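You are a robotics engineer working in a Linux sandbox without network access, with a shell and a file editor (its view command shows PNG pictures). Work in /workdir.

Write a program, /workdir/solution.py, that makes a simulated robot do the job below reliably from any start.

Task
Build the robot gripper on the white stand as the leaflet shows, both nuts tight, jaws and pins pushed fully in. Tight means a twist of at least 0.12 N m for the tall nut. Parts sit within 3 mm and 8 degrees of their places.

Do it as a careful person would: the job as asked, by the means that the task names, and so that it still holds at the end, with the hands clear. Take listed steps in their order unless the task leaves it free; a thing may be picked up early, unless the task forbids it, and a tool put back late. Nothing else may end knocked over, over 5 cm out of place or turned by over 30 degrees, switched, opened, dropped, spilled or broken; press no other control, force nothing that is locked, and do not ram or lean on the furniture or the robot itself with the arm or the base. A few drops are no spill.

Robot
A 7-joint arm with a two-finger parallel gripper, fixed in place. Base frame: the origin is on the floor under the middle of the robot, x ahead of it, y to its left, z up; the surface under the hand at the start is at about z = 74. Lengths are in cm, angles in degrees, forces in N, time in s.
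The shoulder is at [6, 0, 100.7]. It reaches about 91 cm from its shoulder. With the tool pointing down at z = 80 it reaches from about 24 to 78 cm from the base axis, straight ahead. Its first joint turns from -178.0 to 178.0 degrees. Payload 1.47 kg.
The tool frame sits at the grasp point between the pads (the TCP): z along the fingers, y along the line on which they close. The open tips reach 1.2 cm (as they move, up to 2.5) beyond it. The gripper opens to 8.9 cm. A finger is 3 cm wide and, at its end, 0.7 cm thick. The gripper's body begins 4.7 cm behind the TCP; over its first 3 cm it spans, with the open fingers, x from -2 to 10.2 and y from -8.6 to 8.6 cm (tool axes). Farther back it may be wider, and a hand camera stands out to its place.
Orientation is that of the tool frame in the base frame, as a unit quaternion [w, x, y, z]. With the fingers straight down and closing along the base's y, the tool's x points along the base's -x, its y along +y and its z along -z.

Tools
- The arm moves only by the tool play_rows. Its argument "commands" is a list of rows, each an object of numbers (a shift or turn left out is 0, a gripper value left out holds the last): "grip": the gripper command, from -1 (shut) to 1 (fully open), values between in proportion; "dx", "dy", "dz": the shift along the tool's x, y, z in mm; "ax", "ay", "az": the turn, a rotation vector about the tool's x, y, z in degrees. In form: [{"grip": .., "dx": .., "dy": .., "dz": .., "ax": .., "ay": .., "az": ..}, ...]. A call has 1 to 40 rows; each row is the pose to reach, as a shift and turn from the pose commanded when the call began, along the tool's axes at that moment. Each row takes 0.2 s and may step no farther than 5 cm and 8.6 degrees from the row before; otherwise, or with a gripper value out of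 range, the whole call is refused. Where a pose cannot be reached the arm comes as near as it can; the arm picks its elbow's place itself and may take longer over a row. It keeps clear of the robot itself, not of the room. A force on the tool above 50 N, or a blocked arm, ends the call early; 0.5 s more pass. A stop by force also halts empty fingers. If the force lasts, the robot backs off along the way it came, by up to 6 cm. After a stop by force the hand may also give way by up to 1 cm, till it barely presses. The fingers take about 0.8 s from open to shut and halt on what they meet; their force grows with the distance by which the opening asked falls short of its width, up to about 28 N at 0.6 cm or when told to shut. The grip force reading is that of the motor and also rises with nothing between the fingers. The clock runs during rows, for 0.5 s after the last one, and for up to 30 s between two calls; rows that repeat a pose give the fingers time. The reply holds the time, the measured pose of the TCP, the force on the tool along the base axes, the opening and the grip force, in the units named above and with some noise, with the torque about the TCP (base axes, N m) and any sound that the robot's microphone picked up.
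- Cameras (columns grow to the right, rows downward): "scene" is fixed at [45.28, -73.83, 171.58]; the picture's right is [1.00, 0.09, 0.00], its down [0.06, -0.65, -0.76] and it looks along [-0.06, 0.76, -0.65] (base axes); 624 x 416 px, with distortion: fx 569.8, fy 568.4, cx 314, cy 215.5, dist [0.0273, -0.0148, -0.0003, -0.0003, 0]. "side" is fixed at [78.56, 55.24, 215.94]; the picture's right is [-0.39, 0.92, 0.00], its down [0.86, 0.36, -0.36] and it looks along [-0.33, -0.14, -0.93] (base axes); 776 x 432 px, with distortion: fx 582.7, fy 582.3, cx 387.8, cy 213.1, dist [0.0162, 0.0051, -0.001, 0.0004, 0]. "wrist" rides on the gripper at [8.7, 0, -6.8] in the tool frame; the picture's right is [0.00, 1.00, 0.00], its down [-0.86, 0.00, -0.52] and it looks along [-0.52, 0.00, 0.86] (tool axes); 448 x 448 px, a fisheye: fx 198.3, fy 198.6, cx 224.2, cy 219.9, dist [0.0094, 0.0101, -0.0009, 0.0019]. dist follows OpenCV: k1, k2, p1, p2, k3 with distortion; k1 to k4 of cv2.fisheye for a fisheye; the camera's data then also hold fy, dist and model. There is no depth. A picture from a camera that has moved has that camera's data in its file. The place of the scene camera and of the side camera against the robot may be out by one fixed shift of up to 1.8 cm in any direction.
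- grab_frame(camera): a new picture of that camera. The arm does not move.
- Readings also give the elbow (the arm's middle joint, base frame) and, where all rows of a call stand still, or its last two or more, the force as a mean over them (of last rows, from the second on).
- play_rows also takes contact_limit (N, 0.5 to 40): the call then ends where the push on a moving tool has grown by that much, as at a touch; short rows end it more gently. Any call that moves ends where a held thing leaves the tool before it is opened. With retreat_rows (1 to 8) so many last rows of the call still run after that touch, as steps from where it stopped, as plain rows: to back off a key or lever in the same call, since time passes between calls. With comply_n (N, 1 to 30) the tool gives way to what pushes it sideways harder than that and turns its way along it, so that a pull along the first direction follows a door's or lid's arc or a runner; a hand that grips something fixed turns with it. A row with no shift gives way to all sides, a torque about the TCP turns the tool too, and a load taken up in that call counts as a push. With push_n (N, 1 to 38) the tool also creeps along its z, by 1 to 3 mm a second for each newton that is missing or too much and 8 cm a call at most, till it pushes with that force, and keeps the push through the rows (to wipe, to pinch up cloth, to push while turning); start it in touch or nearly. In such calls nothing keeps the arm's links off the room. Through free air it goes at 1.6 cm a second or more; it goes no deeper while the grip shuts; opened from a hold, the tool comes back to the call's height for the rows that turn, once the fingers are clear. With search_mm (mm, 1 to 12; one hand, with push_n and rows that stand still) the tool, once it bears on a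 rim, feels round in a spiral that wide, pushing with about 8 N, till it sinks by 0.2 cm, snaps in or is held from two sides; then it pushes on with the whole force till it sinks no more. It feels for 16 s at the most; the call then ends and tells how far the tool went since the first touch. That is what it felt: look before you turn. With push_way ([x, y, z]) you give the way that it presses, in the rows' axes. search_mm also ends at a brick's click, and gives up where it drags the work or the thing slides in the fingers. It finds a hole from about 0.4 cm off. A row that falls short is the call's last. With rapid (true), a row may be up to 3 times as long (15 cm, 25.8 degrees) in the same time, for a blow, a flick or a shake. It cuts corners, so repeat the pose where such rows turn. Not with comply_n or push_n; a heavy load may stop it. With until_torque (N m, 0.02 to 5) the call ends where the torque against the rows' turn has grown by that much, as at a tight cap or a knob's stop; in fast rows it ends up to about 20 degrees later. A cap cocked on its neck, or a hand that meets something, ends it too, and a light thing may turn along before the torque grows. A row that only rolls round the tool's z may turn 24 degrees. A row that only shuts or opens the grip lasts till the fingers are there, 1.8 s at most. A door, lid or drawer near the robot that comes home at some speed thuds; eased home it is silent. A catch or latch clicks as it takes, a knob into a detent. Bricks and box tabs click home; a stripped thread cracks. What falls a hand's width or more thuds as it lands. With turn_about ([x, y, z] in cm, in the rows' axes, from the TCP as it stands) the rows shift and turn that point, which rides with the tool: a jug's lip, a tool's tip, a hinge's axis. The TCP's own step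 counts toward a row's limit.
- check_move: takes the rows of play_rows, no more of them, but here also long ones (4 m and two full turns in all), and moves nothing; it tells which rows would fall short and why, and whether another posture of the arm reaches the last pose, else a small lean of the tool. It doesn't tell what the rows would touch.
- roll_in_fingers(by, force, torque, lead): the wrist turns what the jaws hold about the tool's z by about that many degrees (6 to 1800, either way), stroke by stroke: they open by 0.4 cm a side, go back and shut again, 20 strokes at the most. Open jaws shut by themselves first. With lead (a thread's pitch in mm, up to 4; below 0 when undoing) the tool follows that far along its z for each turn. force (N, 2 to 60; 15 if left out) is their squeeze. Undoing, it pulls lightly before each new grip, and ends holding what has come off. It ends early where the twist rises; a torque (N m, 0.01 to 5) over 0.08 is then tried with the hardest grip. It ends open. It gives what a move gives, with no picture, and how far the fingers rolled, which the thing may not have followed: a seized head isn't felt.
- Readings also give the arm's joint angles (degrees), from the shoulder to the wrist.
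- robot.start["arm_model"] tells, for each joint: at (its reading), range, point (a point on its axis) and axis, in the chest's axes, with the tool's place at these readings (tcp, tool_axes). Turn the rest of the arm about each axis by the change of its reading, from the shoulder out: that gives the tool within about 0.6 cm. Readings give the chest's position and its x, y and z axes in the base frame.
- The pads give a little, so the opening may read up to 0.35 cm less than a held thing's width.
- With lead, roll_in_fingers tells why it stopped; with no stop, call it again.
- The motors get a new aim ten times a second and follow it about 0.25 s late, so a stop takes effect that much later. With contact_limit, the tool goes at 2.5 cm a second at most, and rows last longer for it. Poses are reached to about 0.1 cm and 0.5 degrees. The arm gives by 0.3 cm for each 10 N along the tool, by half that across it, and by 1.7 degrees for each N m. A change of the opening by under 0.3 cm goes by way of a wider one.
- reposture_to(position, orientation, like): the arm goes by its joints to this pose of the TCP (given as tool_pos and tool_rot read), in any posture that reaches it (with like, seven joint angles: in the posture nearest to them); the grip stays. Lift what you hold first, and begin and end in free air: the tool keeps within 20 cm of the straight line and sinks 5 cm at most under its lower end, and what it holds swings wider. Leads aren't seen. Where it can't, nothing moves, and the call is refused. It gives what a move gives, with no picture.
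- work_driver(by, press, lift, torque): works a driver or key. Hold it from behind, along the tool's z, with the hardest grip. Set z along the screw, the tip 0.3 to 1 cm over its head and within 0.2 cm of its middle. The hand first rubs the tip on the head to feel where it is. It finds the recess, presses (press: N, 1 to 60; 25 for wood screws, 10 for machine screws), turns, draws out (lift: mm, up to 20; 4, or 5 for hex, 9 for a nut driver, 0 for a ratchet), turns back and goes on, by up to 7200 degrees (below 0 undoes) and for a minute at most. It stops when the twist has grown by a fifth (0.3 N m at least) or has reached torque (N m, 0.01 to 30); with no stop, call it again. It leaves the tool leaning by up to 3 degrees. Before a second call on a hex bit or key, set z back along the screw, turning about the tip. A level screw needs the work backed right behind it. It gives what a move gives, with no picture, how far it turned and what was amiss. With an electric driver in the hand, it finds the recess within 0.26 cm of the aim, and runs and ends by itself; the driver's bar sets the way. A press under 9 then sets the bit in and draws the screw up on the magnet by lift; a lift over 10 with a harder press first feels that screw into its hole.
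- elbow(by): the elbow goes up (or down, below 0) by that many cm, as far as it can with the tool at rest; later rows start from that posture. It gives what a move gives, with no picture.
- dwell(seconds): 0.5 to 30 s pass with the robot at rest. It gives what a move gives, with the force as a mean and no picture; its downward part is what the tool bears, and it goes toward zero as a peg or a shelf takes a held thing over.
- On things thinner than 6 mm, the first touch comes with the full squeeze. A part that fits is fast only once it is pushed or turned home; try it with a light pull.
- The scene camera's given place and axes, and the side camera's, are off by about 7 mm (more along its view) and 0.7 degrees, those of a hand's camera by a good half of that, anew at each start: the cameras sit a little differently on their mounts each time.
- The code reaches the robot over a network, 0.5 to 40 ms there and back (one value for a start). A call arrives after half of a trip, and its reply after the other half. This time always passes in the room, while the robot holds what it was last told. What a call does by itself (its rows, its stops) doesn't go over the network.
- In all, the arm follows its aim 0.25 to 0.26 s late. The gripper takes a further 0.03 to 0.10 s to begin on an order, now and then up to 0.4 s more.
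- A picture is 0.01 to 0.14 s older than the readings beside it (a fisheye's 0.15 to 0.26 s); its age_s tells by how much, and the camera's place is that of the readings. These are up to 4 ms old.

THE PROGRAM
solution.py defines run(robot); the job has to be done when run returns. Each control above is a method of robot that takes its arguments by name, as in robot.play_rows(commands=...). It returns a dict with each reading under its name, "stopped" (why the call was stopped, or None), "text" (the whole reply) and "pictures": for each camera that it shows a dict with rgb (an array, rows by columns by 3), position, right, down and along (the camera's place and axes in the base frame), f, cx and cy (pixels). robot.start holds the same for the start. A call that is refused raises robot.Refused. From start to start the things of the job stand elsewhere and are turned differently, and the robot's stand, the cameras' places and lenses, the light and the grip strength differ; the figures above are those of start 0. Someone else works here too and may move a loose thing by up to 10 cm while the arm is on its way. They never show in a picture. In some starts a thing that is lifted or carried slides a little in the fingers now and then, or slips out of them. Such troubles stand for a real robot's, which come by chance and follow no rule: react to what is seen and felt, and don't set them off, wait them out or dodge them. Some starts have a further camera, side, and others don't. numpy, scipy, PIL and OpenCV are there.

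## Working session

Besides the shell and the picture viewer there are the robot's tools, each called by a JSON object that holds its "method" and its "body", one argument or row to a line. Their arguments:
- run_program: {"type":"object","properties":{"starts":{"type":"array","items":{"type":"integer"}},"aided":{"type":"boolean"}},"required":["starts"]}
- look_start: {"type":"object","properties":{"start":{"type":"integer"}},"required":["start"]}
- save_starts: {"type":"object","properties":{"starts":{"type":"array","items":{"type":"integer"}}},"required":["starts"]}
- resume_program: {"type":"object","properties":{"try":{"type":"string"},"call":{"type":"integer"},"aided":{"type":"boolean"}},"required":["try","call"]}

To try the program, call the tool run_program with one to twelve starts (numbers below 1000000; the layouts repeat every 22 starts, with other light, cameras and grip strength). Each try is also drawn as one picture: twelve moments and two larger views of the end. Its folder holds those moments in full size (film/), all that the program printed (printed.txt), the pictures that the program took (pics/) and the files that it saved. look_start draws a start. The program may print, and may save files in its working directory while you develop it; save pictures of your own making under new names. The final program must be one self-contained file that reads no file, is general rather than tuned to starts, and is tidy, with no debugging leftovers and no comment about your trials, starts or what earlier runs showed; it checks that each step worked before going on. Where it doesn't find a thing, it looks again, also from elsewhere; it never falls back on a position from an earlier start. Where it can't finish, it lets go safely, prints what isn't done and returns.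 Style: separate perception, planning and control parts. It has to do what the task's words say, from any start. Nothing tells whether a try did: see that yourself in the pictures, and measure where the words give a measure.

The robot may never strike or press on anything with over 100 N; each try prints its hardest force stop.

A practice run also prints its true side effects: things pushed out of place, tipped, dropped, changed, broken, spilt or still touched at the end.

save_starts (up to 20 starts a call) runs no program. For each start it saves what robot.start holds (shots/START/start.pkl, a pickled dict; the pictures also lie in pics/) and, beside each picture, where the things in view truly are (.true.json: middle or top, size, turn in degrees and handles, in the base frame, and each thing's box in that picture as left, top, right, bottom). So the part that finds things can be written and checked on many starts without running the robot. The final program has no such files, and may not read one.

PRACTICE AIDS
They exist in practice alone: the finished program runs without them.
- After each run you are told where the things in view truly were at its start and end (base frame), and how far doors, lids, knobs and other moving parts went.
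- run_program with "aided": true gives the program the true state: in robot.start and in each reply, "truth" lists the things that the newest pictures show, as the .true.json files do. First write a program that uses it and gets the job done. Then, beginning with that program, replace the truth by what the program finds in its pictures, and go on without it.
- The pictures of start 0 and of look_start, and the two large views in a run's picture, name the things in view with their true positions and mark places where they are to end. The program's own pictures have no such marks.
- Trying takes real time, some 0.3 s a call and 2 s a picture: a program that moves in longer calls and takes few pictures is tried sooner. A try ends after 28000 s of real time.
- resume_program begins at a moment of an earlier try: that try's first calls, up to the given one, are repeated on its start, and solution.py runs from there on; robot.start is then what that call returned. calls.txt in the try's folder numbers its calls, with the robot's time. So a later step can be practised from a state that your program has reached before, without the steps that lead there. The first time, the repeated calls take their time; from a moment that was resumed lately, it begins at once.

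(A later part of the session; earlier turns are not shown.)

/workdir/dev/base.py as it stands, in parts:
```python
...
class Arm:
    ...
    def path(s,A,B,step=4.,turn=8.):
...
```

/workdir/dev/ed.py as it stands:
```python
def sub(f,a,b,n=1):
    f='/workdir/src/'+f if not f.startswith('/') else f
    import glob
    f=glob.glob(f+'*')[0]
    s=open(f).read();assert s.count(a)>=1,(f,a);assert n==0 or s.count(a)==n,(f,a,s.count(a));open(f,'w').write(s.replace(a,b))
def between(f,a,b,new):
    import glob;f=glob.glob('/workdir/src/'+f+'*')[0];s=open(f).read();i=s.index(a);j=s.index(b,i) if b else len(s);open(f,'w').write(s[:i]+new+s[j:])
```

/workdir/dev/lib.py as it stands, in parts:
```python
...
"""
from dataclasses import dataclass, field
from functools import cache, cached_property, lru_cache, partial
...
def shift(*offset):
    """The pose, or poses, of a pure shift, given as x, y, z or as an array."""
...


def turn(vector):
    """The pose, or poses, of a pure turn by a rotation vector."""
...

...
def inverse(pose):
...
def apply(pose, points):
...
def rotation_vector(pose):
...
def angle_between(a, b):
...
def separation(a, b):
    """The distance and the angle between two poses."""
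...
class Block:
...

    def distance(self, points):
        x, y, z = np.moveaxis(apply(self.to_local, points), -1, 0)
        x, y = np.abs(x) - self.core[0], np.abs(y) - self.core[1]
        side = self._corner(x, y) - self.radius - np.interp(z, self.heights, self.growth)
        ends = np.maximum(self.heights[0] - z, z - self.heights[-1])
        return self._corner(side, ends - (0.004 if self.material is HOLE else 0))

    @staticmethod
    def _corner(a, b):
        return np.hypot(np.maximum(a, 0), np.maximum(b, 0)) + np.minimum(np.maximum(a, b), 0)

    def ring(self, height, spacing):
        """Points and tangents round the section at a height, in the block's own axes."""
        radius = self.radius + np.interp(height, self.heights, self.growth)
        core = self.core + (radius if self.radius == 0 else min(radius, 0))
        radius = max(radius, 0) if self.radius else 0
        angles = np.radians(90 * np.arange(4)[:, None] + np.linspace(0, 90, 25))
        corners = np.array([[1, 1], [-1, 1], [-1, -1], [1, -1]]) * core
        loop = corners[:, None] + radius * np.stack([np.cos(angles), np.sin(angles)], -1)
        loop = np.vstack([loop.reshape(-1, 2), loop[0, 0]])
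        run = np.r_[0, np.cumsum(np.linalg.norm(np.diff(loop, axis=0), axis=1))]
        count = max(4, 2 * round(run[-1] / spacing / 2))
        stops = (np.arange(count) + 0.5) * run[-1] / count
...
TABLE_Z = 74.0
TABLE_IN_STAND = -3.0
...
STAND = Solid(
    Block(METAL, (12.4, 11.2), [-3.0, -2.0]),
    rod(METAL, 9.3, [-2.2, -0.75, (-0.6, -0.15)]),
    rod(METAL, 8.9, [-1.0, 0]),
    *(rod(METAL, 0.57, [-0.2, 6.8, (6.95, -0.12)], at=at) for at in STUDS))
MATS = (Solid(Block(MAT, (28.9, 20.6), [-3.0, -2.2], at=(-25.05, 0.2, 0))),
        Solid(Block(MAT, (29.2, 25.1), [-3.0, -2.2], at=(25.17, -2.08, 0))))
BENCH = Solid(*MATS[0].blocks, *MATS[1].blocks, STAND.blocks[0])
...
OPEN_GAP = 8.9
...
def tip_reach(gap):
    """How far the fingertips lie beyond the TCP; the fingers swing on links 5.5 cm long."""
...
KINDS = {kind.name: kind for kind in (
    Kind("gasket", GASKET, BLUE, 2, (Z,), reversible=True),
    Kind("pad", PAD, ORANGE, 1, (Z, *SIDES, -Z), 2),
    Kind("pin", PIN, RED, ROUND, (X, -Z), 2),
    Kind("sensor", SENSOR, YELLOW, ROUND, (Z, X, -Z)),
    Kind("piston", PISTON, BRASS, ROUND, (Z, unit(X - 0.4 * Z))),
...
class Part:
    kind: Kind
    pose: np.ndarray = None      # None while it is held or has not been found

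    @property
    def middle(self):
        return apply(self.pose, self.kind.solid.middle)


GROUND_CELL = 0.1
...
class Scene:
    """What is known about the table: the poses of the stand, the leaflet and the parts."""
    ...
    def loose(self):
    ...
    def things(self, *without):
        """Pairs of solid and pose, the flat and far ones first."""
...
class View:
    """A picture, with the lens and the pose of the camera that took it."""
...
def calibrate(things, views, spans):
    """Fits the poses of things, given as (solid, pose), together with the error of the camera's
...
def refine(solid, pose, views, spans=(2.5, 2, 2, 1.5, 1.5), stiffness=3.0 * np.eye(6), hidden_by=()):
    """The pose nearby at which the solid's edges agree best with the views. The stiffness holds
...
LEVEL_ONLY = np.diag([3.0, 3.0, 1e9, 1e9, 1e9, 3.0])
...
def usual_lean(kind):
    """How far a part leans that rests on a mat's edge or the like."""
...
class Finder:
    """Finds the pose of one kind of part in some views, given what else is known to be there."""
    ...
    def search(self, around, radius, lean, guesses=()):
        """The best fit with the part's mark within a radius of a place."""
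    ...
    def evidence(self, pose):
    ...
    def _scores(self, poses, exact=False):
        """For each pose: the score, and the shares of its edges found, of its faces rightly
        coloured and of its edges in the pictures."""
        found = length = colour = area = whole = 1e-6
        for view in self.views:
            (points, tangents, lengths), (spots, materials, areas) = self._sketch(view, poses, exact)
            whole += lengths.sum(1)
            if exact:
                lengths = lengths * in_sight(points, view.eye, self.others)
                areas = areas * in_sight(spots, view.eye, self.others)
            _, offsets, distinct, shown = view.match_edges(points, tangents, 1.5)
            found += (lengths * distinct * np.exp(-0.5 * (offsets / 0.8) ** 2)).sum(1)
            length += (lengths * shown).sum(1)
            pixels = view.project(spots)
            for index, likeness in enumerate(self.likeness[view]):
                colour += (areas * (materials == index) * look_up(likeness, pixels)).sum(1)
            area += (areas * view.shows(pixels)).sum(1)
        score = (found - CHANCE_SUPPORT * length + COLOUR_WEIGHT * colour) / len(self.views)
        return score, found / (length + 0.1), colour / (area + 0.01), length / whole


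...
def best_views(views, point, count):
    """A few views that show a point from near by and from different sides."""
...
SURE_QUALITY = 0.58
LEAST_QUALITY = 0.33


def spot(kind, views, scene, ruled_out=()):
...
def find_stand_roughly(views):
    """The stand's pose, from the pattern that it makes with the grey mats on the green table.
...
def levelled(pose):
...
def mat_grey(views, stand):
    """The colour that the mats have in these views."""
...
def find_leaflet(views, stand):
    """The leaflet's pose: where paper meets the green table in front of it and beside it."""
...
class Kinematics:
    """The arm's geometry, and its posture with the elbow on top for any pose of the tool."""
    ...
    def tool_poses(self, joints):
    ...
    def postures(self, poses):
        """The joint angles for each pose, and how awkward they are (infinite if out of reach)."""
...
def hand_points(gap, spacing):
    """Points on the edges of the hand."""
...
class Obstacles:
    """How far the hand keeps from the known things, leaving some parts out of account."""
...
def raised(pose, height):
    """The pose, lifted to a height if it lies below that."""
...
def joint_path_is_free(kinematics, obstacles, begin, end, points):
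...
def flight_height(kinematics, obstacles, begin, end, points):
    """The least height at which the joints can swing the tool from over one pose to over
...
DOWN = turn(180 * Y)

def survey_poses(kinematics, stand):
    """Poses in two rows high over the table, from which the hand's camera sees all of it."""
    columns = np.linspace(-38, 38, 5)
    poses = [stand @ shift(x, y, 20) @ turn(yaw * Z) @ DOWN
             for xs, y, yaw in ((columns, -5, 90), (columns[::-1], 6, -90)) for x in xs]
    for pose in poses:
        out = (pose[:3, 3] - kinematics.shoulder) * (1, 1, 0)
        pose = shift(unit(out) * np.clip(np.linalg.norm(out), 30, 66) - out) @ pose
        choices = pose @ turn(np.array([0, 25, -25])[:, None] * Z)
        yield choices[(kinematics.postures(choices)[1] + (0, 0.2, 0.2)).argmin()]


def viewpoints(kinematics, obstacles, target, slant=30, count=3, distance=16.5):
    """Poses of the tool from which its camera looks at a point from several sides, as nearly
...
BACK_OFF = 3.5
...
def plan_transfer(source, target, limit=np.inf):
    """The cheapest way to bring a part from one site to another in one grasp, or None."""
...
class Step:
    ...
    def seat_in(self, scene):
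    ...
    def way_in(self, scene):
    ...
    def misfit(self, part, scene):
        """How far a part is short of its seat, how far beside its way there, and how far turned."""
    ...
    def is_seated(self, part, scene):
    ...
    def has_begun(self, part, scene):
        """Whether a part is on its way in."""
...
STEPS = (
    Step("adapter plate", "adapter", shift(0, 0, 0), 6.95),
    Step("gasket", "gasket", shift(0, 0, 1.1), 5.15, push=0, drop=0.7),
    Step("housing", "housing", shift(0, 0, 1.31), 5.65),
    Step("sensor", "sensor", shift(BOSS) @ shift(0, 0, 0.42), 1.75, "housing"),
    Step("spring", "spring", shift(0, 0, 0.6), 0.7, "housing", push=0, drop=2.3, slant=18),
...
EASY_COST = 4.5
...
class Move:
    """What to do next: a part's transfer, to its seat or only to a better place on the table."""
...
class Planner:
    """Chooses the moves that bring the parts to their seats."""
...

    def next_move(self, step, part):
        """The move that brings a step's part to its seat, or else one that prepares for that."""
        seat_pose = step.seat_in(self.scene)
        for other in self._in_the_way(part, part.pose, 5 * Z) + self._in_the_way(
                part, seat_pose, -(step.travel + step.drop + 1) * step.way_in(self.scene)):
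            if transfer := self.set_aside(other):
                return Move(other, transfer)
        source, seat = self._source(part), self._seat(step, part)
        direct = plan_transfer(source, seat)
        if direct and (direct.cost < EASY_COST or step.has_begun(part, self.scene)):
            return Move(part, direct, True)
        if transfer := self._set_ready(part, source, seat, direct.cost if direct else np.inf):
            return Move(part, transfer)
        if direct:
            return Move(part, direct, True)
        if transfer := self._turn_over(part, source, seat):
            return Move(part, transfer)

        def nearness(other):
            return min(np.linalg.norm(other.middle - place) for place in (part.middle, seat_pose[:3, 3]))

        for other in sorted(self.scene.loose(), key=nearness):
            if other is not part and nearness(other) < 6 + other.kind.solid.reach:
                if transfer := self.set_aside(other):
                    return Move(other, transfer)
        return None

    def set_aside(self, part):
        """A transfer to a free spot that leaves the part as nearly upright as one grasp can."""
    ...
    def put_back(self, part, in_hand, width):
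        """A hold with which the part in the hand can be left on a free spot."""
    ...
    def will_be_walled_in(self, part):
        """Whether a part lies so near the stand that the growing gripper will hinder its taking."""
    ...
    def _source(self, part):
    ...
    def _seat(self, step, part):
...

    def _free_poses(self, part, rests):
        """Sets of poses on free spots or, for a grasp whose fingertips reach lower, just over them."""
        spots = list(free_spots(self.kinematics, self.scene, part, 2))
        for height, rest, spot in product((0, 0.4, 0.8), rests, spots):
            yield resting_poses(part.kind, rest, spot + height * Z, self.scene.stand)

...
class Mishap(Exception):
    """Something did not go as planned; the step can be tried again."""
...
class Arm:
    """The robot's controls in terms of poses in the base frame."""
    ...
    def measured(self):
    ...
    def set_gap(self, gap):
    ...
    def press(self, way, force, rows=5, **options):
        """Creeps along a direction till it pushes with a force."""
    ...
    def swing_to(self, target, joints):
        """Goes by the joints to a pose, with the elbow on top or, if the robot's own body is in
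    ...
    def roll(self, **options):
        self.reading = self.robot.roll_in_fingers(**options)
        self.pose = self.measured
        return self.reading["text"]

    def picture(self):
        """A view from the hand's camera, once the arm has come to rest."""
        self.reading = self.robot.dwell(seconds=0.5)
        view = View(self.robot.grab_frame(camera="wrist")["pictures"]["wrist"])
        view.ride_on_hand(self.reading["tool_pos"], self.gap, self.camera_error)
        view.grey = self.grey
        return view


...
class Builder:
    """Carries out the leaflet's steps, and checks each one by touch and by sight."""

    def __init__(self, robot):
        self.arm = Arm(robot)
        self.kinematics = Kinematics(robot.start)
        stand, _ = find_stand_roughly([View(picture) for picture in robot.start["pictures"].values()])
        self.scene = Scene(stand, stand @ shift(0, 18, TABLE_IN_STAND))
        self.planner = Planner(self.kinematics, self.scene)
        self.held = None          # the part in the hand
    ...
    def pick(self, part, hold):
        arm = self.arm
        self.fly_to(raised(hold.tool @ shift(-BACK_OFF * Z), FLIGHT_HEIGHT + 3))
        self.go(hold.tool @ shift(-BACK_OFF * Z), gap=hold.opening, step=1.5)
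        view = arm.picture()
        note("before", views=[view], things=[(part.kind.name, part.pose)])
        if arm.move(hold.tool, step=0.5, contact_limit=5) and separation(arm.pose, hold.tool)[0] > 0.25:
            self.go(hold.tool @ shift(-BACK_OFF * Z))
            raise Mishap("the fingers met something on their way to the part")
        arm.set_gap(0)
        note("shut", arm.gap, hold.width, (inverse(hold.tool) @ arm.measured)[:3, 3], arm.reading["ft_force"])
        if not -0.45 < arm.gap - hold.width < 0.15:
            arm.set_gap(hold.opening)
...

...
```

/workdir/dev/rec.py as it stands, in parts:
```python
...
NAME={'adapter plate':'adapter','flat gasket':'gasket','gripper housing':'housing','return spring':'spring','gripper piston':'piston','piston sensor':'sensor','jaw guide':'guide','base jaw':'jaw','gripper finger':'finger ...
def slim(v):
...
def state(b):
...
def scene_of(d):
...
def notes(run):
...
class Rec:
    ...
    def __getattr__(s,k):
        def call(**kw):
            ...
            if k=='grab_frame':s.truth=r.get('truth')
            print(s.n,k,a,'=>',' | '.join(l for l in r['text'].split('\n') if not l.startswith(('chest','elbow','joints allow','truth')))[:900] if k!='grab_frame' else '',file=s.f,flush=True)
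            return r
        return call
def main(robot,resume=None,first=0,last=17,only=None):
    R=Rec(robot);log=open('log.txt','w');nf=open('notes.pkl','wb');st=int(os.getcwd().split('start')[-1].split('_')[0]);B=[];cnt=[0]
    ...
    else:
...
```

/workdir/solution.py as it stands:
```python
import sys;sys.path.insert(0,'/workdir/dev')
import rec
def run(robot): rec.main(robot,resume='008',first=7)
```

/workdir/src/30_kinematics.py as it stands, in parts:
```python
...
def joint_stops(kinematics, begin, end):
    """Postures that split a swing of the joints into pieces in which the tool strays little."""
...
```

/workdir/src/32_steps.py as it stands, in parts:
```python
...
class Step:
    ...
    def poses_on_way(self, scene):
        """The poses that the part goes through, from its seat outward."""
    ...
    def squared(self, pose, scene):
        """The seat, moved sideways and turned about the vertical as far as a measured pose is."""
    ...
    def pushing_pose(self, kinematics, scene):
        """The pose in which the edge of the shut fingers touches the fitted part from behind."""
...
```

```bash
cd /workdir; cat > src/41_hand.py <<'E'
class Hand:
    """Moves the hand among the things on the table, and takes and leaves parts."""

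    def __init__(self, arm, kinematics, scene):
        self.arm, self.kinematics, self.scene = arm, kinematics, scene
        self.held = None          # the part between the fingers
        self.in_hand = None       # its pose in the tool frame
        self.width = None         # the opening at which it is held

    def go(self, target, **options):
        if self.arm.move(target, **options):
            raise Mishap(self.arm.reading["stopped"])

    def fly_to(self, target, gap=None, detour=True):
        """Goes up, over and down to a pose; a new opening is set before the way down."""
        arm, obstacles = self.arm, Obstacles(self.scene)
        points = [hand_points(round(opening), 3.0) for opening in (arm.gap, gap) if opening is not None]
        if self.held:
            points.append(apply(self.in_hand, self.held.kind.solid.points[:60]))
        points = np.vstack(points)
        height = flight_height(self.kinematics, obstacles, arm.pose, target, points)
        if height is None:
            if not detour:
                raise Mishap("there is no free way for the arm")
            self.fly_to(waiting_pose(self.scene.stand), detour=False)
            self.fly_to(target, gap, detour=False)
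            return
        for height in height + np.array([0, 2, 5, 9]):
            joints, strain = self.kinematics.postures(raised(target, height))
            if np.isinf(strain):
                break
            over, posture = raised(target, height), joints
            if arm.pose[2, 3] < height - 0.1:
                self.go(raised(arm.pose, height))
            if joint_path_is_free(self.kinematics, obstacles, arm.joints, posture, points):
                break
        self._swing(over, posture)
        if gap is not None and abs(gap - arm.gap) > 0.1:
            arm.set_gap(gap)
        if over[2, 3] > target[2, 3] + 0.01:
            self.go(target)

    def _swing(self, target, posture):
        stops = joint_stops(self.kinematics, self.arm.joints, posture)
        for pose, joints in zip([*self.kinematics.tool_poses(np.array(stops))[:-1], target], stops):
            if not self.arm.swing_to(pose, joints):
                note("straight", self.arm.joints, joints)
                self.go(pose)
        distance, angle = separation(self.arm.measured, target)
        if distance > 0.5 or angle > 3:
            raise Mishap("the arm does not reach its aim")

    def hover(self, hold):
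        self.fly_to(hold.tool @ shift(-BACK_OFF * Z), hold.opening)

    def grasp(self, part, hold):
        """Comes along the fingers to a part and shuts them on it."""
        arm = self.arm
        arm.move(hold.tool, step=0.5, contact_limit=5)
        if separation(arm.pose, hold.tool)[0] > 0.25:
            note("met", separation(arm.pose, hold.tool)[0], arm.reading["ft_force"])
            self.go(hold.tool @ shift(-BACK_OFF * Z))
            raise Mishap("the fingers met something on their way to the part")
        arm.set_gap(0)
        note("shut", arm.gap, hold.width, (inverse(hold.tool) @ arm.measured)[:3, 3], arm.reading["ft_force"])
        if not -0.45 < arm.gap - hold.width < 0.15:
            arm.set_gap(hold.opening)
            self.go(hold.tool @ shift(-BACK_OFF * Z))
            raise Mishap("the fingers did not close on the part")
        self.held, self.width, self.in_hand = part, arm.gap, inverse(hold.tool) @ hold.part
        self.in_hand[[0, 2], 3] = (inverse(arm.measured) @ hold.part)[[0, 2], 3]
        part.lose()

    def lift(self):
        self.go(shift(4 * Z) @ self.arm.pose, step=1.0)

    def has_lost_part(self):
        self.arm.rest(1.0)
        return self.arm.gap < max(self.width - 1.0, 0.15)

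    def release(self, opening):
        """Lets go and draws back along the fingers."""
        if self.held:
            self.held.pose, self.held = self.arm.measured @ self.in_hand, None
        if abs(opening - self.arm.gap) > 0.1:
            self.arm.set_gap(opening)
        self.go(self.arm.pose @ shift(-BACK_OFF * Z), step=1.2)

    def aim(self, hold):
        """The pose of the tool that brings the held part to where a hold has it."""
        return hold.part @ inverse(self.in_hand)

    def set_down(self, hold):
        self.fly_to(shift(1.8 * Z) @ self.aim(hold))
        self.arm.move(shift(-0.3 * Z) @ self.aim(hold), step=0.25, contact_limit=2.5)
        self.release(hold.opening)
E
cat > src/42_eyes.py <<'E'
class Eyes:
    """Takes the hand's camera about and keeps the scene up to date."""

    def __init__(self, hand):
        self.hand, self.arm, self.kinematics, self.scene = hand, hand.arm, hand.kinematics, hand.scene
        self.ruled_out = {kind: [] for kind in KINDS.values()}      # places of false sightings

    def look_from(self, poses):
        views = []
        for pose in poses:
            try:
                self.hand.fly_to(pose, OPEN_GAP)
            except Mishap as mishap:
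                note("noview", str(mishap))
                if self.arm.reading["stopped"]:
                    raise
                continue
            views.append(self.arm.picture())
        if len(views) < 2:
            raise Mishap("the place is out of the camera's reach")
        return views

    def look_at(self, point, **options):
        poses = viewpoints(self.kinematics, Obstacles(self.scene), point, **options)
        return self.look_from(poses[::-1] if self.arm.joints[6] > 0 else poses)

    def survey(self):
        """Measures the stand and the camera's mount, and finds the leaflet and the parts."""
        scene = self.scene
        wide = self.look_from(survey_poses(self.kinematics, scene.stand))
        bench = refine(BENCH, find_stand_roughly(wide)[0], wide, (8, 6, 5, 4, 3, 3))
        scene.stand, self.arm.grey = levelled(bench), mat_grey(wide, bench)
        for view in wide:
            view.grey = self.arm.grey
        scene.leaflet = find_leaflet(wide, scene.stand)
        close = [view for slant in (12, 46)
                 for view in self.look_at(apply(scene.stand, 2 * Z), slant=slant, count=4, distance=19)]
        stand = refine(STAND, bench, close, (6, 5, 4, 4))
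        (stand, *_), self.arm.camera_error = calibrate(
            [(STAND, stand), *((mat, bench) for mat in MATS)], wide + close, (6, 5, 4, 3, 3, 2, 2, 1.5, 1.5))
        scene.stand = shift(0, 0, 0.05) @ levelled(stand)
        scene.leaflet = find_leaflet(wide, scene.stand)
        self.spot_missing(wide + close[4:])

    def spot_missing(self, views, parts=None):
        for part in parts or self.scene.parts:
            if part.pose is None and (fit := spot(part.kind, views, self.scene, self.ruled_out[part.kind])):
                part.pose = fit.pose
                note("spot", part.kind.name, fit.edges, fit.colour, things=[(part.kind.name, fit.pose)])

    def seek(self, part):
        """Looks for a missing part round its last known place, and then all over the table."""
        if part.last_seen is not None:
            self.spot_missing(self.look_at(np.r_[part.last_seen[:2], TABLE_Z + 1], count=4, distance=25), [part])
            part.last_seen = None
        if part.pose is None:
            offset = shift(*np.random.uniform(-5, 5, 2), np.random.uniform(-3, 0))
            views = self.look_from(survey_poses(self.kinematics, self.scene.stand @ offset))
            note("resurvey", views=views)
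            self.spot_missing(views)
            if part.pose is None:
                self.ruled_out[part.kind].clear()
                for other in self.scene.loose():
                    other.lose()
                self.spot_missing(views)
        if part.pose is None:
            raise Mishap(f"the {part.kind.name} is nowhere to be seen")

    def review(self, views, point, *trusted):
        """Follows up the loose parts round a point that are no longer where they were. Returns
        whether there were any."""
        moved = []
        for part in self.scene.loose():
            if part not in trusted and np.linalg.norm((part.middle - point)[:2]) < 16:
                if chosen := best_views(views, part.middle, 2):
                    finder = Finder(part.kind, chosen, self.scene, part)
                    fit = finder.evidence(part.pose)
                    if fit.quality < 0.3: note("review", part.kind.name, fit.edges, fit.colour, fit.shown, things=[(part.kind.name, part.pose)])
                    if fit.shown > 0.6 and fit.quality < ABSENT_QUALITY:
                        moved.append(part)
        for part in moved:
            part.lose()
        if moved:
            self.spot_missing(views, moved)
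        return bool(moved)

    def locate(self, part):
        """Measures a loose part's pose from near by."""
        if part.pose is None:
            self.seek(part)
        place = apply(part.pose, part.kind.mark)
        views = self.look_at(part.middle)
        self.review(views, place, part)
        finder = Finder(part.kind, views, self.scene, part)
        fit = finder.search(place, 0.5, usual_lean(part.kind), [part.pose])
        if fit.quality < SURE_QUALITY - 0.08 and fit.colour > -0.5:
            note("unsure", part.kind.name, fit.edges, fit.colour, things=[(part.kind.name, fit.pose)])
            fit = finder.search(place, 1.3, 60, [fit.pose])
        note("locate", part.kind.name, fit.edges, fit.colour, *separation(fit.pose, part.pose), views=views, things=[(part.kind.name, fit.pose)])
        if fit.quality < LEAST_QUALITY:
            part.lose()
            self.ruled_out[part.kind].append(place)
            self.spot_missing(views, [part])
            raise Mishap(f"the {part.kind.name} is not where it was seen")
        part.pose = fit.pose
        self.ruled_out[part.kind].clear()

    def confirm(self, part):
        """Makes sure with one more picture that a part still lies where it was measured."""
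        view = self.arm.picture()
        fit = Finder(part.kind, [view], self.scene, part).evidence(part.pose)
        note("before", fit.edges, fit.colour, fit.shown, views=[view], things=[(part.kind.name, part.pose)])
        if fit.shown > 0.5 and fit.quality < ABSENT_QUALITY:
            raise Mishap(f"the {part.kind.name} has been moved")

    def watch_held(self, tag):
        view = self.arm.picture()
        note(tag, self.arm.gap, views=[view], things=[(self.hand.held.kind.name, self.arm.measured @ self.hand.in_hand)])

    def inspect(self, step, part):
        """Finds a part at its seat or on its way there; if it is not there, it counts as missing."""
        scene, seat = self.scene, step.seat_in(self.scene)
        middle = apply(seat, part.kind.solid.middle)
        views = self.look_at(middle, slant=step.slant)
        finder = Finder(part.kind, views, scene, part)
        guess = max(map(finder.evidence, step.poses_on_way(scene)), key=lambda fit: fit.score).pose
        fit = max((finder.evidence(refine(part.kind.solid, pose, views, hidden_by=finder.others))
                   for pose in (seat, guess)), key=lambda fit: fit.score)
        part.pose = fit.pose
        note("check", fit.edges, fit.colour, fit.shown, np.array(step.misfit(part, scene)), views=views, things=[(step.kind, fit.pose)])
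        if fit.quality < ABSENT_QUALITY:
            part.lose()
        return views

    def follow_supports(self, views):
        """Measures anew the fitted parts on which others are still to sit."""
        scene = self.scene
        needed = {step.support for step in STEPS if step.title not in scene.fitted}
        for step in STEPS:
            if step.title in needed and step.title in scene.fitted:
                part = scene.fitted[step.title]
                pose = refine(part.kind.solid, part.pose, views, (2, 2, 1.5), LEVEL_ONLY, scene.things(part))
                note("support", step.title, (inverse(part.pose) @ pose)[:3, 3], rotation_vector(inverse(part.pose) @ pose)[2], things=[(step.kind, pose)])
                part.pose = pose
E
git mv 2>/dev/null; rm src/41_builder.py; cat > src/43_builder.py <<'E'
ATTEMPTS = 12
SEATED = 0.17
NUT_TORQUE = 0.2


class Builder:
    """Carries out the leaflet's steps, and checks each one by touch and by sight."""

    def __init__(self, arm, kinematics, scene):
        self.arm, self.kinematics, self.scene = arm, kinematics, scene
        self.planner = Planner(kinematics, scene)
        self.hand = Hand(arm, kinematics, scene)
        self.eyes = Eyes(self.hand)

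    def attempt(self, title, action, *arguments):
        """Repeats an action till it reports success, and tidies up after each mishap."""
        for _ in range(ATTEMPTS):
            try:
                self.free_hand()
                if action(*arguments):
                    return True
            except Mishap as mishap:
                print(f"{title}: {mishap}")
                note("MISHAP", str(mishap))
        return False

    def free_hand(self):
        """Puts down whatever is still in the hand."""
        hand, part = self.hand, self.hand.held
        if part and hand.has_lost_part():
            part.last_seen, hand.held = self.arm.pose[:3, 3], None
        elif part:
            hold = self.planner.put_back(part, hand.in_hand, hand.width)
            if not hold:
                raise Mishap(f"there is no place to put down the {part.kind.name}")
            hand.set_down(hold)

    def take(self, part, hold):
        self.hand.hover(hold)
        self.eyes.confirm(part)
        self.hand.grasp(part, hold)
        self.eyes.watch_held("held")

    def shift_aside(self, part, transfer):
        """Brings a part to a spot on the table, if that is still free."""
        spot = apply(transfer.leave.part, part.kind.solid.middle)
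        if self.eyes.review(self.eyes.look_at(spot, count=2, distance=22), spot):
            raise Mishap("something on the table has been moved")
        self.take(part, transfer.take)
        self.hand.lift()
        self.hand.set_down(transfer.leave)

    def clear_stand(self, part):
        """Takes a part away from the stand's side while that is still easy."""
        if part.pose is not None and self.planner.will_be_walled_in(part):
            self.eyes.locate(part)
            if transfer := self.planner.set_aside(part):
                note("plan", part.kind.name, "walled", transfer.cost, transfer.take.width)
                self.shift_aside(part, transfer)
        return True

    def work_on(self, step):
        """Makes one move toward a step. Returns whether the step is done."""
        part = self.planner.part_for(step)
        self.eyes.locate(part)
        move = self.planner.next_move(step, part)
        if move and move.part is not part:
            self.eyes.locate(move.part)
            move = self.planner.next_move(step, part)
        if not move:
            raise Mishap(f"the hand has no room at the {part.kind.name}")
        note("plan", move.part.kind.name, move.final, move.transfer.cost, move.transfer.take.width, angle_between(move.transfer.take.tool[:3, 2], -Z), angle_between(move.transfer.leave.tool[:3, 2], -Z))
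        if not move.final:
            self.shift_aside(move.part, move.transfer)
            return False
        begun, hold = step.has_begun(part, self.scene), move.transfer.leave
        self.take(part, move.transfer.take)
        if not begun:
            self.hand.lift()
            self.eyes.watch_held("lifted")
            self.hand.fly_to(shift(-(step.travel + 1) * step.way_in(self.scene)) @ self.hand.aim(hold))
            self.eyes.watch_held("ready")
        self.insert(step, hold)
        if step.screwed:
            self.screw_down(step, hold)
        self.hand.release(hold.opening)
        return self.accept(step, part)

    def insert(self, step, hold):
        """Guides the held part in, feeling for the way where it catches, and pushes it home."""
        arm, way, goal = self.arm, step.way_in(self.scene), self.hand.aim(hold)

        def short_by(distance):
            return shift(-distance * way) @ goal

        def remaining():
            return (goal[:3, 3] - arm.measured[:3, 3]) @ way

        for spiral in (3, 5):
            entry = step.travel - 0.4
            if remaining() < entry or not arm.move(short_by(entry), step=0.15, contact_limit=5):
                arm.move(short_by(-0.2 if step.push else 0), step=0.4, contact_limit=5)
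            note("in", arm.reading["stopped"] is not None, remaining(), arm.reading["ft_force"])
            if step.push and remaining() < 0.6:
                arm.press(way, step.push)
                note("push", remaining(), arm.reading["ft_force"], arm.reading.get("heard"))
            if remaining() > SEATED:
                arm.press(way, max(step.push, 8), search_mm=spiral)
                note("search", arm.reading["stopped"], remaining(), arm.reading["ft_force"], arm.reading.get("heard"))
            if remaining() < SEATED + 0.1:
                return
            self.hand.go(shift((remaining() - step.travel - 1) * way) @ arm.pose, step=0.5)
            self.hand.go(short_by(step.travel + 1))
        raise Mishap("the part does not go in")

    def screw_down(self, step, hold):
        """Turns the nut down by its head, with the fingertips clear of the guide, till it is tight."""
        arm = self.arm
        self.hand.held.pose, self.hand.held = hold.part, None
        arm.set_gap(hold.opening)
        tcp = hold.part[:3, 3] + (1.85 + tip_reach(hold.width)) * Z
        self.hand.go(shift(tcp - arm.pose[:3, 3]) @ arm.pose)
        for _ in range(5):
            report = arm.roll(by=1800, force=15, torque=NUT_TORQUE, lead=1.0)
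            note("roll", arm.reading["fingers rolled"], report, tcp - arm.measured[:3, 3])
            if "torque asked for" in report:
                return
        self.hand.release(hold.opening)
        raise Mishap("the nut does not come tight")

    def accept(self, step, part):
        """Looks whether a part sits in its place and, if so, counts its step as done."""
        views = self.eyes.inspect(step, part)
        if part.pose is None or not step.is_seated(part, self.scene):
            raise Mishap("the part does not sit in its place")
        part.pose = step.squared(part.pose, self.scene)
        self.scene.fitted[step.title] = part
        self.eyes.follow_supports(views)
        self.eyes.review(views, part.middle)
        return True

    def push_home(self, step):
        """Pushes a fitted part against its stop with the shut fingers."""
        touch, way = step.pushing_pose(self.kinematics, self.scene), step.way_in(self.scene)
        self.hand.fly_to(shift(-1.0 * way) @ touch, gap=0)
        self.arm.move(shift(0.5 * way) @ touch, step=0.15, contact_limit=4)
        self.arm.press(way, 10)
        note("home", step.title, (self.arm.measured[:3, 3] - touch[:3, 3]) @ way, self.arm.reading["ft_force"])
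        self.hand.go(shift(-1.0 * way) @ self.arm.pose, step=0.5)
        return True

    def build(self):
        for part in self.scene.parts:
            self.attempt("clearing the stand", self.clear_stand, part)
        for step in STEPS:
            note("STEP", STEPS.index(step), step.title)
            if step.title not in self.scene.fitted and not self.attempt(step.title, self.work_on, step):
                return
        note("STEP", 17, "home")
        for step in reversed(STEPS):
            if step.tail:
                self.attempt(step.title, self.push_home, step)
        self.hand.fly_to(waiting_pose(self.scene.stand), OPEN_GAP)


def run(robot):
    stand, _ = find_stand_roughly([View(picture) for picture in robot.start["pictures"].values()])
    scene = Scene(stand, stand @ shift(0, 18, TABLE_IN_STAND))
    builder = Builder(Arm(robot), Kinematics(robot.start), scene)
    note("BUILDER", builder=builder)
    builder.eyes.survey()
    note("STEP", -1, "surveyed")
    builder.build()
E
cd dev; cat > /tmp/e.py <<'E'
from ed import *
sub('12_','''has not been found

''','''has not been found
    last_seen: np.ndarray = None

    def lose(self):
        self.last_seen, self.pose = self.middle, None

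''')
sub('21_','LEAST_QUALITY = 0.33\n','LEAST_QUALITY = 0.33\nABSENT_QUALITY = 0.1\n')
sub('30_','def survey_poses','''def waiting_pose(stand):
    """A pose high over the stand, clear of everything."""
    return stand @ shift(0, -4, 25) @ turn(-90 * Z) @ DOWN


def survey_poses''')
sub('32_','''    def next_move(''','''    def part_for(self, step):
        """The part to use for a step: of two alike, the one nearer to the seat."""
        seat = step.seat_in(self.scene)[:3, 3]
        parts = [part for part in self.scene.parts
                 if part.kind.name == step.kind and part not in self.scene.fitted.values()]
        return min(parts, key=lambda part: -1 if part.pose is None else np.linalg.norm(part.middle - seat))

    def next_move(''')
sub('32_','''        seat_pose = step.seat_in(self.scene)
        for other''','''        seat_pose = step.seat_in(self.scene)
        if step.has_begun(part, self.scene):
            transfer = plan_transfer(self._source(part), self._seat(step, part))
            return transfer and Move(part, self._without_turning(part, transfer), True)
        for other''')
sub('32_','if direct and (direct.cost < EASY_COST or step.has_begun(part, self.scene)):','if direct and direct.cost < EASY_COST:')
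sub('32_','''    def _free_poses''','''    @staticmethod
    def _without_turning(part, transfer):
        """The transfer with the part taken from the same side as it is left."""
        leave = transfer.leave
        pose = shift(part.middle - apply(leave.part, part.kind.solid.middle)) @ leave.part
        return replace(transfer, take=replace(leave, part=pose, tool=pose @ inverse(leave.part) @ leave.tool))

    def _free_poses''')
sub('00_','import dataclass, field','import dataclass, field, replace')
sub('40_','''        return self.reading["text"]
''','''        return self.reading["stopped"] or ""

    def rest(self, seconds):
        self.reading = self.robot.dwell(seconds=seconds)
''')
sub('40_','''        self.reading = self.robot.dwell(seconds=0.5)
''','''        self.rest(0.5)
''')
between('/workdir/dev/rec' and '../dev/rec','def main(',None,'''def main(robot,resume=None,first=0,last=99):
    R=Rec(robot);log=open('log.txt','w');nf=open('notes.pkl','wb');st=int(os.getcwd().split('start')[-1].split('_')[0]);B=[];cnt=[0]
    class Done(BaseException):pass
    def note(tag,*a,views=None,things=(),builder=None,**kw):
        if builder:B.append(builder);return
        if tag=='STEP':kw['kin']=B[0].kinematics;a+=(resource.getrusage(0).ru_maxrss//1000,)
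        t=' '.join(f'{x:.2f}' if isinstance(x,(float,np.floating)) else str(x).strip() for x in a)
        for k,T in things:
            c=[x for x in R.truth or () if NAME.get(x['name'])==k];m=apply(T,KINDS[k].solid.middle)
            if c:
                x=min(c,key=lambda x:np.linalg.norm(x['centre']-m));t+=f" TRUE{x['centre']-m} tilt {x['tilt']}/{angle_between(T[:3,2],Z):.0f}"
        print(f'#{cnt[0]} c{R.n} t{R.clock:.0f} cpu{time.process_time():.0f}',tag,t,file=log,flush=True);cnt[0]+=1
        pickle.dump(dict(tag=tag,a=a,n=R.n,views=[slim(v) for v in views or ()],things=things,truth=R.truth,state=state(B[0]) if B else None,**kw),nf);nf.flush()
        if tag=='STEP' and a[0]>=last:raise Done
    lib.note=note
    try:
        if resume:
            d=[n for n in notes(f'{resume}_start{st}') if n['tag']=='STEP' and n['a'][0]==first][0];R.n=d['n'];K=d['kin'];d=d['state']
            b=Builder(Arm(R),K,scene_of(d));b.arm.camera_error,b.arm.grey,b.arm.pose=d['E'],d['grey'],d['pose'];B.append(b);b.build()
        else:lib.run(R)
        B[0].arm.picture()
    except Done:pass
    note('END')
''')
sub('../dev/rec',"print(s.n,k,a,'=>',","print(s.n,k,a,'=>',r.get('stopped') or '',")
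E
PYTHONPATH=. python3 /tmp/e.py; cd ..; cat > build.sh <<'E'
#!/bin/bash
# concatenates src/*.py into dev/lib.py; "final" writes solution.py without note(...) lines; "dev [args]" writes the logging stub
cd /workdir; python3 - "$1" "$2" <<'P'
import glob,sys,re
s='\n\n\n'.join(open(f).read().strip('\n') for f in sorted(glob.glob('src/*.py')))+'\n'
open('dev/lib.py','w').write(s)
f=''.join(l for l in s.splitlines(True) if not re.search(r'\bnote\(',l))
open('dev/final.py','w').write(f)
if sys.argv[1]=='final': open('solution.py','w').write(f)
if sys.argv[1]=='dev': open('solution.py','w').write(f"import sys\nsys.path.insert(0,'/workdir/dev')\nimport rec\ndef run(robot):\n    rec.main(robot,{sys.argv[2]})\n")
P
E
./build.sh dev; python3 -m pyflakes dev/final.py 2>&1 | head; cd dev; python3 t4.py 2 7; df -h /workdir | tail -1; du -sh ../runs/009_start10 ../runs/009_start10/*; free -m
```

```text
python3.13: No module named pyflakes
2 10s W*nut c8.8 w1.6 l30/60 | *finger c2.5 w2.1 l24/30 0.4s | *pin c2.1 w1.4 l15/15 0.9s | *pin c2.4 w1.4 l1/15 0.9s
7 26s W*pin c2.3 w1.4 l15/15 | *guide c0.1 w3.2 l6/0 1.6s | *sensor c1.3 w1.5 l0/0 2.9s | *sensor c7.1 w1.5 l45/45 0.9s | *pin c6.6 w1.4 l30/60 1.3s | *pad c6.4 w2.2 l30/60 8.2s | *pad c5.3 w2.2 l30/60 0.5s | *pad c3.5 w2.0 l30/30 0.8s
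/dev/vda        252G  2.3G   79G   3% /
66M	../runs/009_start10
               total        used        free      shared  buff/cache   available
Mem:            3984         331        3581          13         294        3653
Swap:              0           0           0
```

{"method": "run_program", "body": {
  "starts": [0,1,2,3,4,5,6,7,8,13,15],
  "aided": true
}}

```text
start 0: the program ran to its end; ended at 1711 s after 922 calls; force stops 0; side effects: none; picture: runs/010_start0/film.png
truly, at the start (base frame, cm): adapter plate middle [32.5, 56.6, 75.3], turned 112.0 degrees; flat gasket middle [19.1, 54.6, 75.6], turned -39.0 degrees; gripper housing middle [15.1, 74.1, 76.6], turned 88.0 degrees; return spring middle [24.6, 42.8, 75.4], turned -150.0 degrees; gripper piston middle [20.4, 32.4, 75.7], turned 149.0 degrees; piston sensor middle [11.7, 41.2, 76.2], turned 0.0 degrees; jaw guide middle [64.3, 3.7, 75.0], turned -140.0 degrees; base jaw middle [70.1, 23.8, 76.0], turned -48.0 degrees; gripper finger middle [42.4, 48.5, 77.1], turned 48.0 degrees; locking pin middle [46.5, 16.6, 75.5], turned -64.0 degrees; finger pad middle [47.0, 37.7, 75.4], turned 59.0 degrees; base jaw middle [18.7, 39.2, 76.5], turned -167.0 degrees; gripper finger middle [31.6, 25.5, 75.0], turned 46.0 degrees; locking pin middle [55.3, 24.8, 75.5], turned 69.0 degrees; finger pad middle [59.6, 37.9, 75.0], turned -66.0 degrees; tall nut middle [52.7, -1.7, 75.3], turned 3.0 degrees
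truly, at the end (base frame, cm): adapter plate middle [34.6, 38.9, 77.5], turned 135.0 degrees; flat gasket middle [34.6, 38.9, 78.2], turned -45.0 degrees; gripper housing middle [35.4, 38.1, 80.1], turned -45.0 degrees; return spring middle [34.6, 38.9, 79.7], turned -28.0 degrees; gripper piston middle [34.6, 38.9, 82.2], turned 146.0 degrees; piston sensor middle [35.3, 34.5, 80.9], turned 59.0 degrees; jaw guide middle [34.6, 38.8, 82.9], turned -45.0 degrees; base jaw middle [33.0, 40.5, 84.6], turned -45.0 degrees; gripper finger middle [36.3, 37.3, 88.0], turned -46.0 degrees; locking pin middle [32.6, 40.1, 85.7], turned -47.0 degrees; finger pad middle [35.9, 37.7, 90.4], turned -45.0 degrees; base jaw middle [36.2, 37.3, 84.6], turned -45.0 degrees; gripper finger middle [33.0, 40.6, 88.0], turned 135.0 degrees; locking pin middle [35.8, 36.8, 85.7], turned -45.0 degrees; finger pad middle [33.4, 40.2, 90.4], turned 135.0 degrees; tall nut middle [36.8, 41.0, 83.9], turned 34.0 degrees

start 1: the program ran to its end; ended at 2791 s after 1005 calls; force stops 0; side effects: none; picture: runs/010_start1/film.png
truly, at the start (base frame, cm): adapter plate middle [50.0, 12.9, 75.5], turned -122.0 degrees; flat gasket middle [49.4, 27.6, 75.8], turned -95.0 degrees; gripper housing middle [33.5, 28.3, 76.0], turned 21.0 degrees; return spring middle [37.4, 14.0, 75.4], turned 61.0 degrees; gripper piston middle [30.9, 8.7, 75.7], turned -49.0 degrees; piston sensor middle [66.9, 35.9, 76.2], turned -94.0 degrees; jaw guide middle [43.2, -45.9, 75.0], turned -105.0 degrees; base jaw middle [59.4, -7.7, 76.0], turned 72.0 degrees; gripper finger middle [65.2, -31.9, 77.1], turned 1.0 degrees; locking pin middle [37.9, -20.7, 75.5], turned -150.0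 degrees; finger pad middle [33.3, 3.4, 75.0], turned -76.0 degrees; base jaw middle [48.5, -28.2, 76.8], turned 73.0 degrees; gripper finger middle [53.2, -20.1, 77.9], turned 23.0 degrees; locking pin middle [61.9, 3.3, 74.7], turned 171.0 degrees; finger pad middle [61.7, -21.8, 75.0], turned 141.0 degrees; tall nut middle [55.0, 3.7, 75.3], turned -34.0 degrees
truly, at the end (base frame, cm): adapter plate middle [47.0, 2.9, 77.5], turned -90.0 degrees; flat gasket middle [47.0, 2.9, 78.2], turned -90.0 degrees; gripper housing middle [47.0, 2.0, 80.1], turned -90.0 degrees; return spring middle [47.1, 2.9, 79.7], turned 13.0 degrees; gripper piston middle [47.0, 3.1, 82.2], turned -57.0 degrees; piston sensor middle [44.3, -0.5, 80.9], turned 146.0 degrees; jaw guide middle [47.0, 3.0, 82.9], turned 89.0 degrees; base jaw middle [47.0, 0.8, 84.6], turned -91.0 degrees; gripper finger middle [47.1, 5.4, 88.0], turned 89.0 degrees; locking pin middle [46.4, 5.4, 85.7], turned -90.0 degrees; finger pad middle [47.1, 1.4, 90.4], turned -91.0 degrees; base jaw middle [47.1, 5.4, 84.6], turned -91.0 degrees; gripper finger middle [47.0, 0.8, 88.0], turned -91.0 degrees; locking pin middle [46.4, 0.8, 85.7], turned -91.0 degrees; finger pad middle [47.1, 4.8, 90.4], turned 90.0 degrees; tall nut middle [44.0, 3.0, 83.9], turned -68.0 degrees
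front nut: the nut does not come tight
back nut: the nut does not come tight
back nut: the nut does not come tight
back nut: the nut does not come tight

start 2: the program ran to its end; ended at 4009 s after 1525 calls; force stops 0; side effects: none; picture: runs/010_start2/film.png
truly, at the start (base frame, cm): adapter plate middle [11.5, 44.5, 75.1], turned -50.0 degrees; flat gasket middle [21.9, 56.8, 75.6], turned -38.0 degrees; gripper housing middle [8.1, 54.0, 76.6], turned 52.0 degrees; return spring middle [4.4, 65.9, 74.8], turned -156.0 degrees; gripper piston middle [42.1, 47.3, 75.7], turned 161.0 degrees; piston sensor middle [17.6, 36.1, 76.2], turned 79.0 degrees; jaw guide middle [54.5, 21.0, 75.8], turned -36.0 degrees; base jaw middle [32.0, 22.7, 76.0], turned 159.0 degrees; gripper finger middle [33.1, 20.7, 76.7], turned 135.0 degrees; locking pin middle [58.3, -0.8, 75.0], turned 17.0 degrees; finger pad middle [66.4, 3.2, 75.0], turned 25.0 degrees; base jaw middle [61.8, 34.7, 76.0], turned -141.0 degrees; gripper finger middle [30.6, 28.2, 77.1], turned 22.0 degrees; locking pin middle [75.5, 17.2, 74.7], turned -50.0 degrees; finger pad middle [48.8, 10.1, 75.8], turned -159.0 degrees; tall nut middle [40.1, 6.5, 75.3], turned -11.0 degrees
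truly, at the end (base frame, cm): adapter plate middle [38.1, 35.4, 77.5], turned -45.0 degrees; flat gasket middle [38.2, 35.4, 78.2], turned -45.0 degrees; gripper housing middle [39.0, 34.6, 80.1], turned -45.0 degrees; return spring middle [38.2, 35.4, 79.7], turned 163.0 degrees; gripper piston middle [38.2, 35.3, 82.2], turned 103.0 degrees; piston sensor middle [38.9, 30.9, 80.9], turned -44.0 degrees; jaw guide middle [38.2, 35.4, 82.9], turned 134.0 degrees; base jaw middle [40.6, 32.8, 84.6], turned 133.0 degrees; gripper finger middle [36.6, 37.0, 88.0], turned 135.0 degrees; locking pin middle [36.1, 36.5, 85.7], turned -47.0 degrees; finger pad middle [66.4, 3.2, 75.0], turned 25.0 degrees; base jaw middle [36.6, 37.0, 84.6], turned 134.0 degrees; gripper finger middle [40.7, 32.8, 88.0], turned -47.0 degrees; locking pin middle [40.0, 32.2, 85.7], turned -48.0 degrees; finger pad middle [38.6, 35.1, 85.3], turned 133.0 degrees; tall nut middle [40.3, 37.5, 83.9], turned -21.0 degrees
front nut: the nut does not come tight
back nut: the nut does not come tight
back nut: the nut does not come tight
back nut: the nut does not come tight
back nut: the nut does not come tight
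right pad: the part does not go in
right pad: the part does not go in
right pad: the part has slipped out of the fingers
right pad: the part does not go in
right pad: the part does not go in
right pad: the part does not go in
right pad: the part does not go in
right pad: the part does not sit in its place
right pad: the part does not sit in its place
right pad: the hand has no room at the pad

start 3: the program ran to its end; ended at 1951 s after 1089 calls; force stops 0; side effects: none; picture: runs/010_start3/film.png
truly, at the start (base frame, cm): adapter plate middle [50.9, 38.7, 74.5], turned 144.0 degrees; flat gasket middle [29.6, 51.1, 75.6], turned -45.0 degrees; gripper housing middle [11.1, 48.3, 76.6], turned 105.0 degrees; return spring middle [47.2, 27.6, 75.5], turned -75.0 degrees; gripper piston middle [30.2, 74.9, 75.7], turned 69.0 degrees; piston sensor middle [30.2, 61.1, 76.2], turned 5.0 degrees; jaw guide middle [32.4, 24.3, 75.0], turned -16.0 degrees; base jaw middle [24.0, 44.2, 76.8], turned 85.0 degrees; gripper finger middle [63.0, -11.5, 77.1], turned 53.0 degrees; locking pin middle [73.8, 3.5, 74.7], turned -86.0 degrees; finger pad middle [52.8, 8.3, 75.8], turned 166.0 degrees; base jaw middle [69.4, 24.7, 76.0], turned -157.0 degrees; gripper finger middle [39.6, 17.2, 77.1], turned 35.0 degrees; locking pin middle [63.7, 17.5, 75.5], turned -43.0 degrees; finger pad middle [49.1, 2.8, 75.5], turned 84.0 degrees; tall nut middle [53.0, 22.8, 76.1], turned -131.0 degrees
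truly, at the end (base frame, cm): adapter plate middle [41.7, 31.9, 77.5], turned 135.0 degrees; flat gasket middle [41.7, 31.8, 78.2], turned 136.0 degrees; gripper housing middle [42.5, 31.0, 80.1], turned -45.0 degrees; return spring middle [41.8, 31.7, 79.7], turned -31.0 degrees; gripper piston middle [41.7, 31.8, 82.2], turned -57.0 degrees; piston sensor middle [42.4, 27.4, 80.9], turned -164.0 degrees; jaw guide middle [41.7, 31.8, 82.9], turned -45.0 degrees; base jaw middle [43.3, 30.2, 84.6], turned -45.0 degrees; gripper finger middle [39.5, 34.0, 88.0], turned 135.0 degrees; locking pin middle [73.8, 3.5, 74.7], turned -86.0 degrees; finger pad middle [52.8, 8.3, 75.8], turned 166.0 degrees; base jaw middle [39.5, 33.9, 84.6], turned 135.0 degrees; gripper finger middle [43.3, 30.2, 88.0], turned -45.0 degrees; locking pin middle [42.9, 29.8, 85.7], turned 136.0 degrees; finger pad middle [49.1, 2.8, 75.5], turned 84.0 degrees; tall nut middle [39.6, 29.7, 83.9], turned -141.0 degrees
sensor: the held thing left the tool; the commanded pose is now the measured one
front nut: the nut does not come tight
left pin: the fingers met something on their way to the part
left pin: the fingers met something on their way to the part
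left pin: the fingers met something on their way to the part
left pin: the fingers met something on their way to the part
left pin: the fingers met something on their way to the part
left pin: the fingers met something on their way to the part
left pin: the fingers met something on their way to the part
left pin: the fingers met something on their way to the part
left pin: the fingers met something on their way to the part
left pin: the fingers met something on their way to the part
left pin: the fingers met something on their way to the part
left pin: the fingers met something on their way to the part

start 4: the program ran to its end; ended at 1965 s after 1054 calls; force stops 0; side effects: none; picture: runs/010_start4/film.png
truly, at the start (base frame, cm): adapter plate middle [29.0, 36.9, 75.0], turned 47.0 degrees; flat gasket middle [26.3, 58.3, 75.8], turned -39.0 degrees; gripper housing middle [18.0, 63.1, 76.6], turned 138.0 degrees; return spring middle [33.4, 68.0, 74.8], turned -53.0 degrees; gripper piston middle [26.8, 48.1, 76.5], turned 29.0 degrees; piston sensor middle [47.3, 50.9, 76.2], turned -4.0 degrees; jaw guide middle [77.9, 27.9, 75.0], turned 54.0 degrees; base jaw middle [32.3, 29.9, 76.0], turned -122.0 degrees; gripper finger middle [46.0, 11.1, 77.1], turned 172.0 degrees; locking pin middle [34.8, 43.7, 74.7], turned -68.0 degrees; finger pad middle [59.6, 1.5, 75.8], turned 51.0 degrees; base jaw middle [45.1, 26.5, 76.8], turned 156.0 degrees; gripper finger middle [51.8, 4.3, 77.1], turned 105.0 degrees; locking pin middle [56.6, 22.7, 75.5], turned -85.0 degrees; finger pad middle [73.4, 13.0, 75.4], turned 78.0 degrees; tall nut middle [62.6, 12.6, 76.1], turned 159.0 degrees
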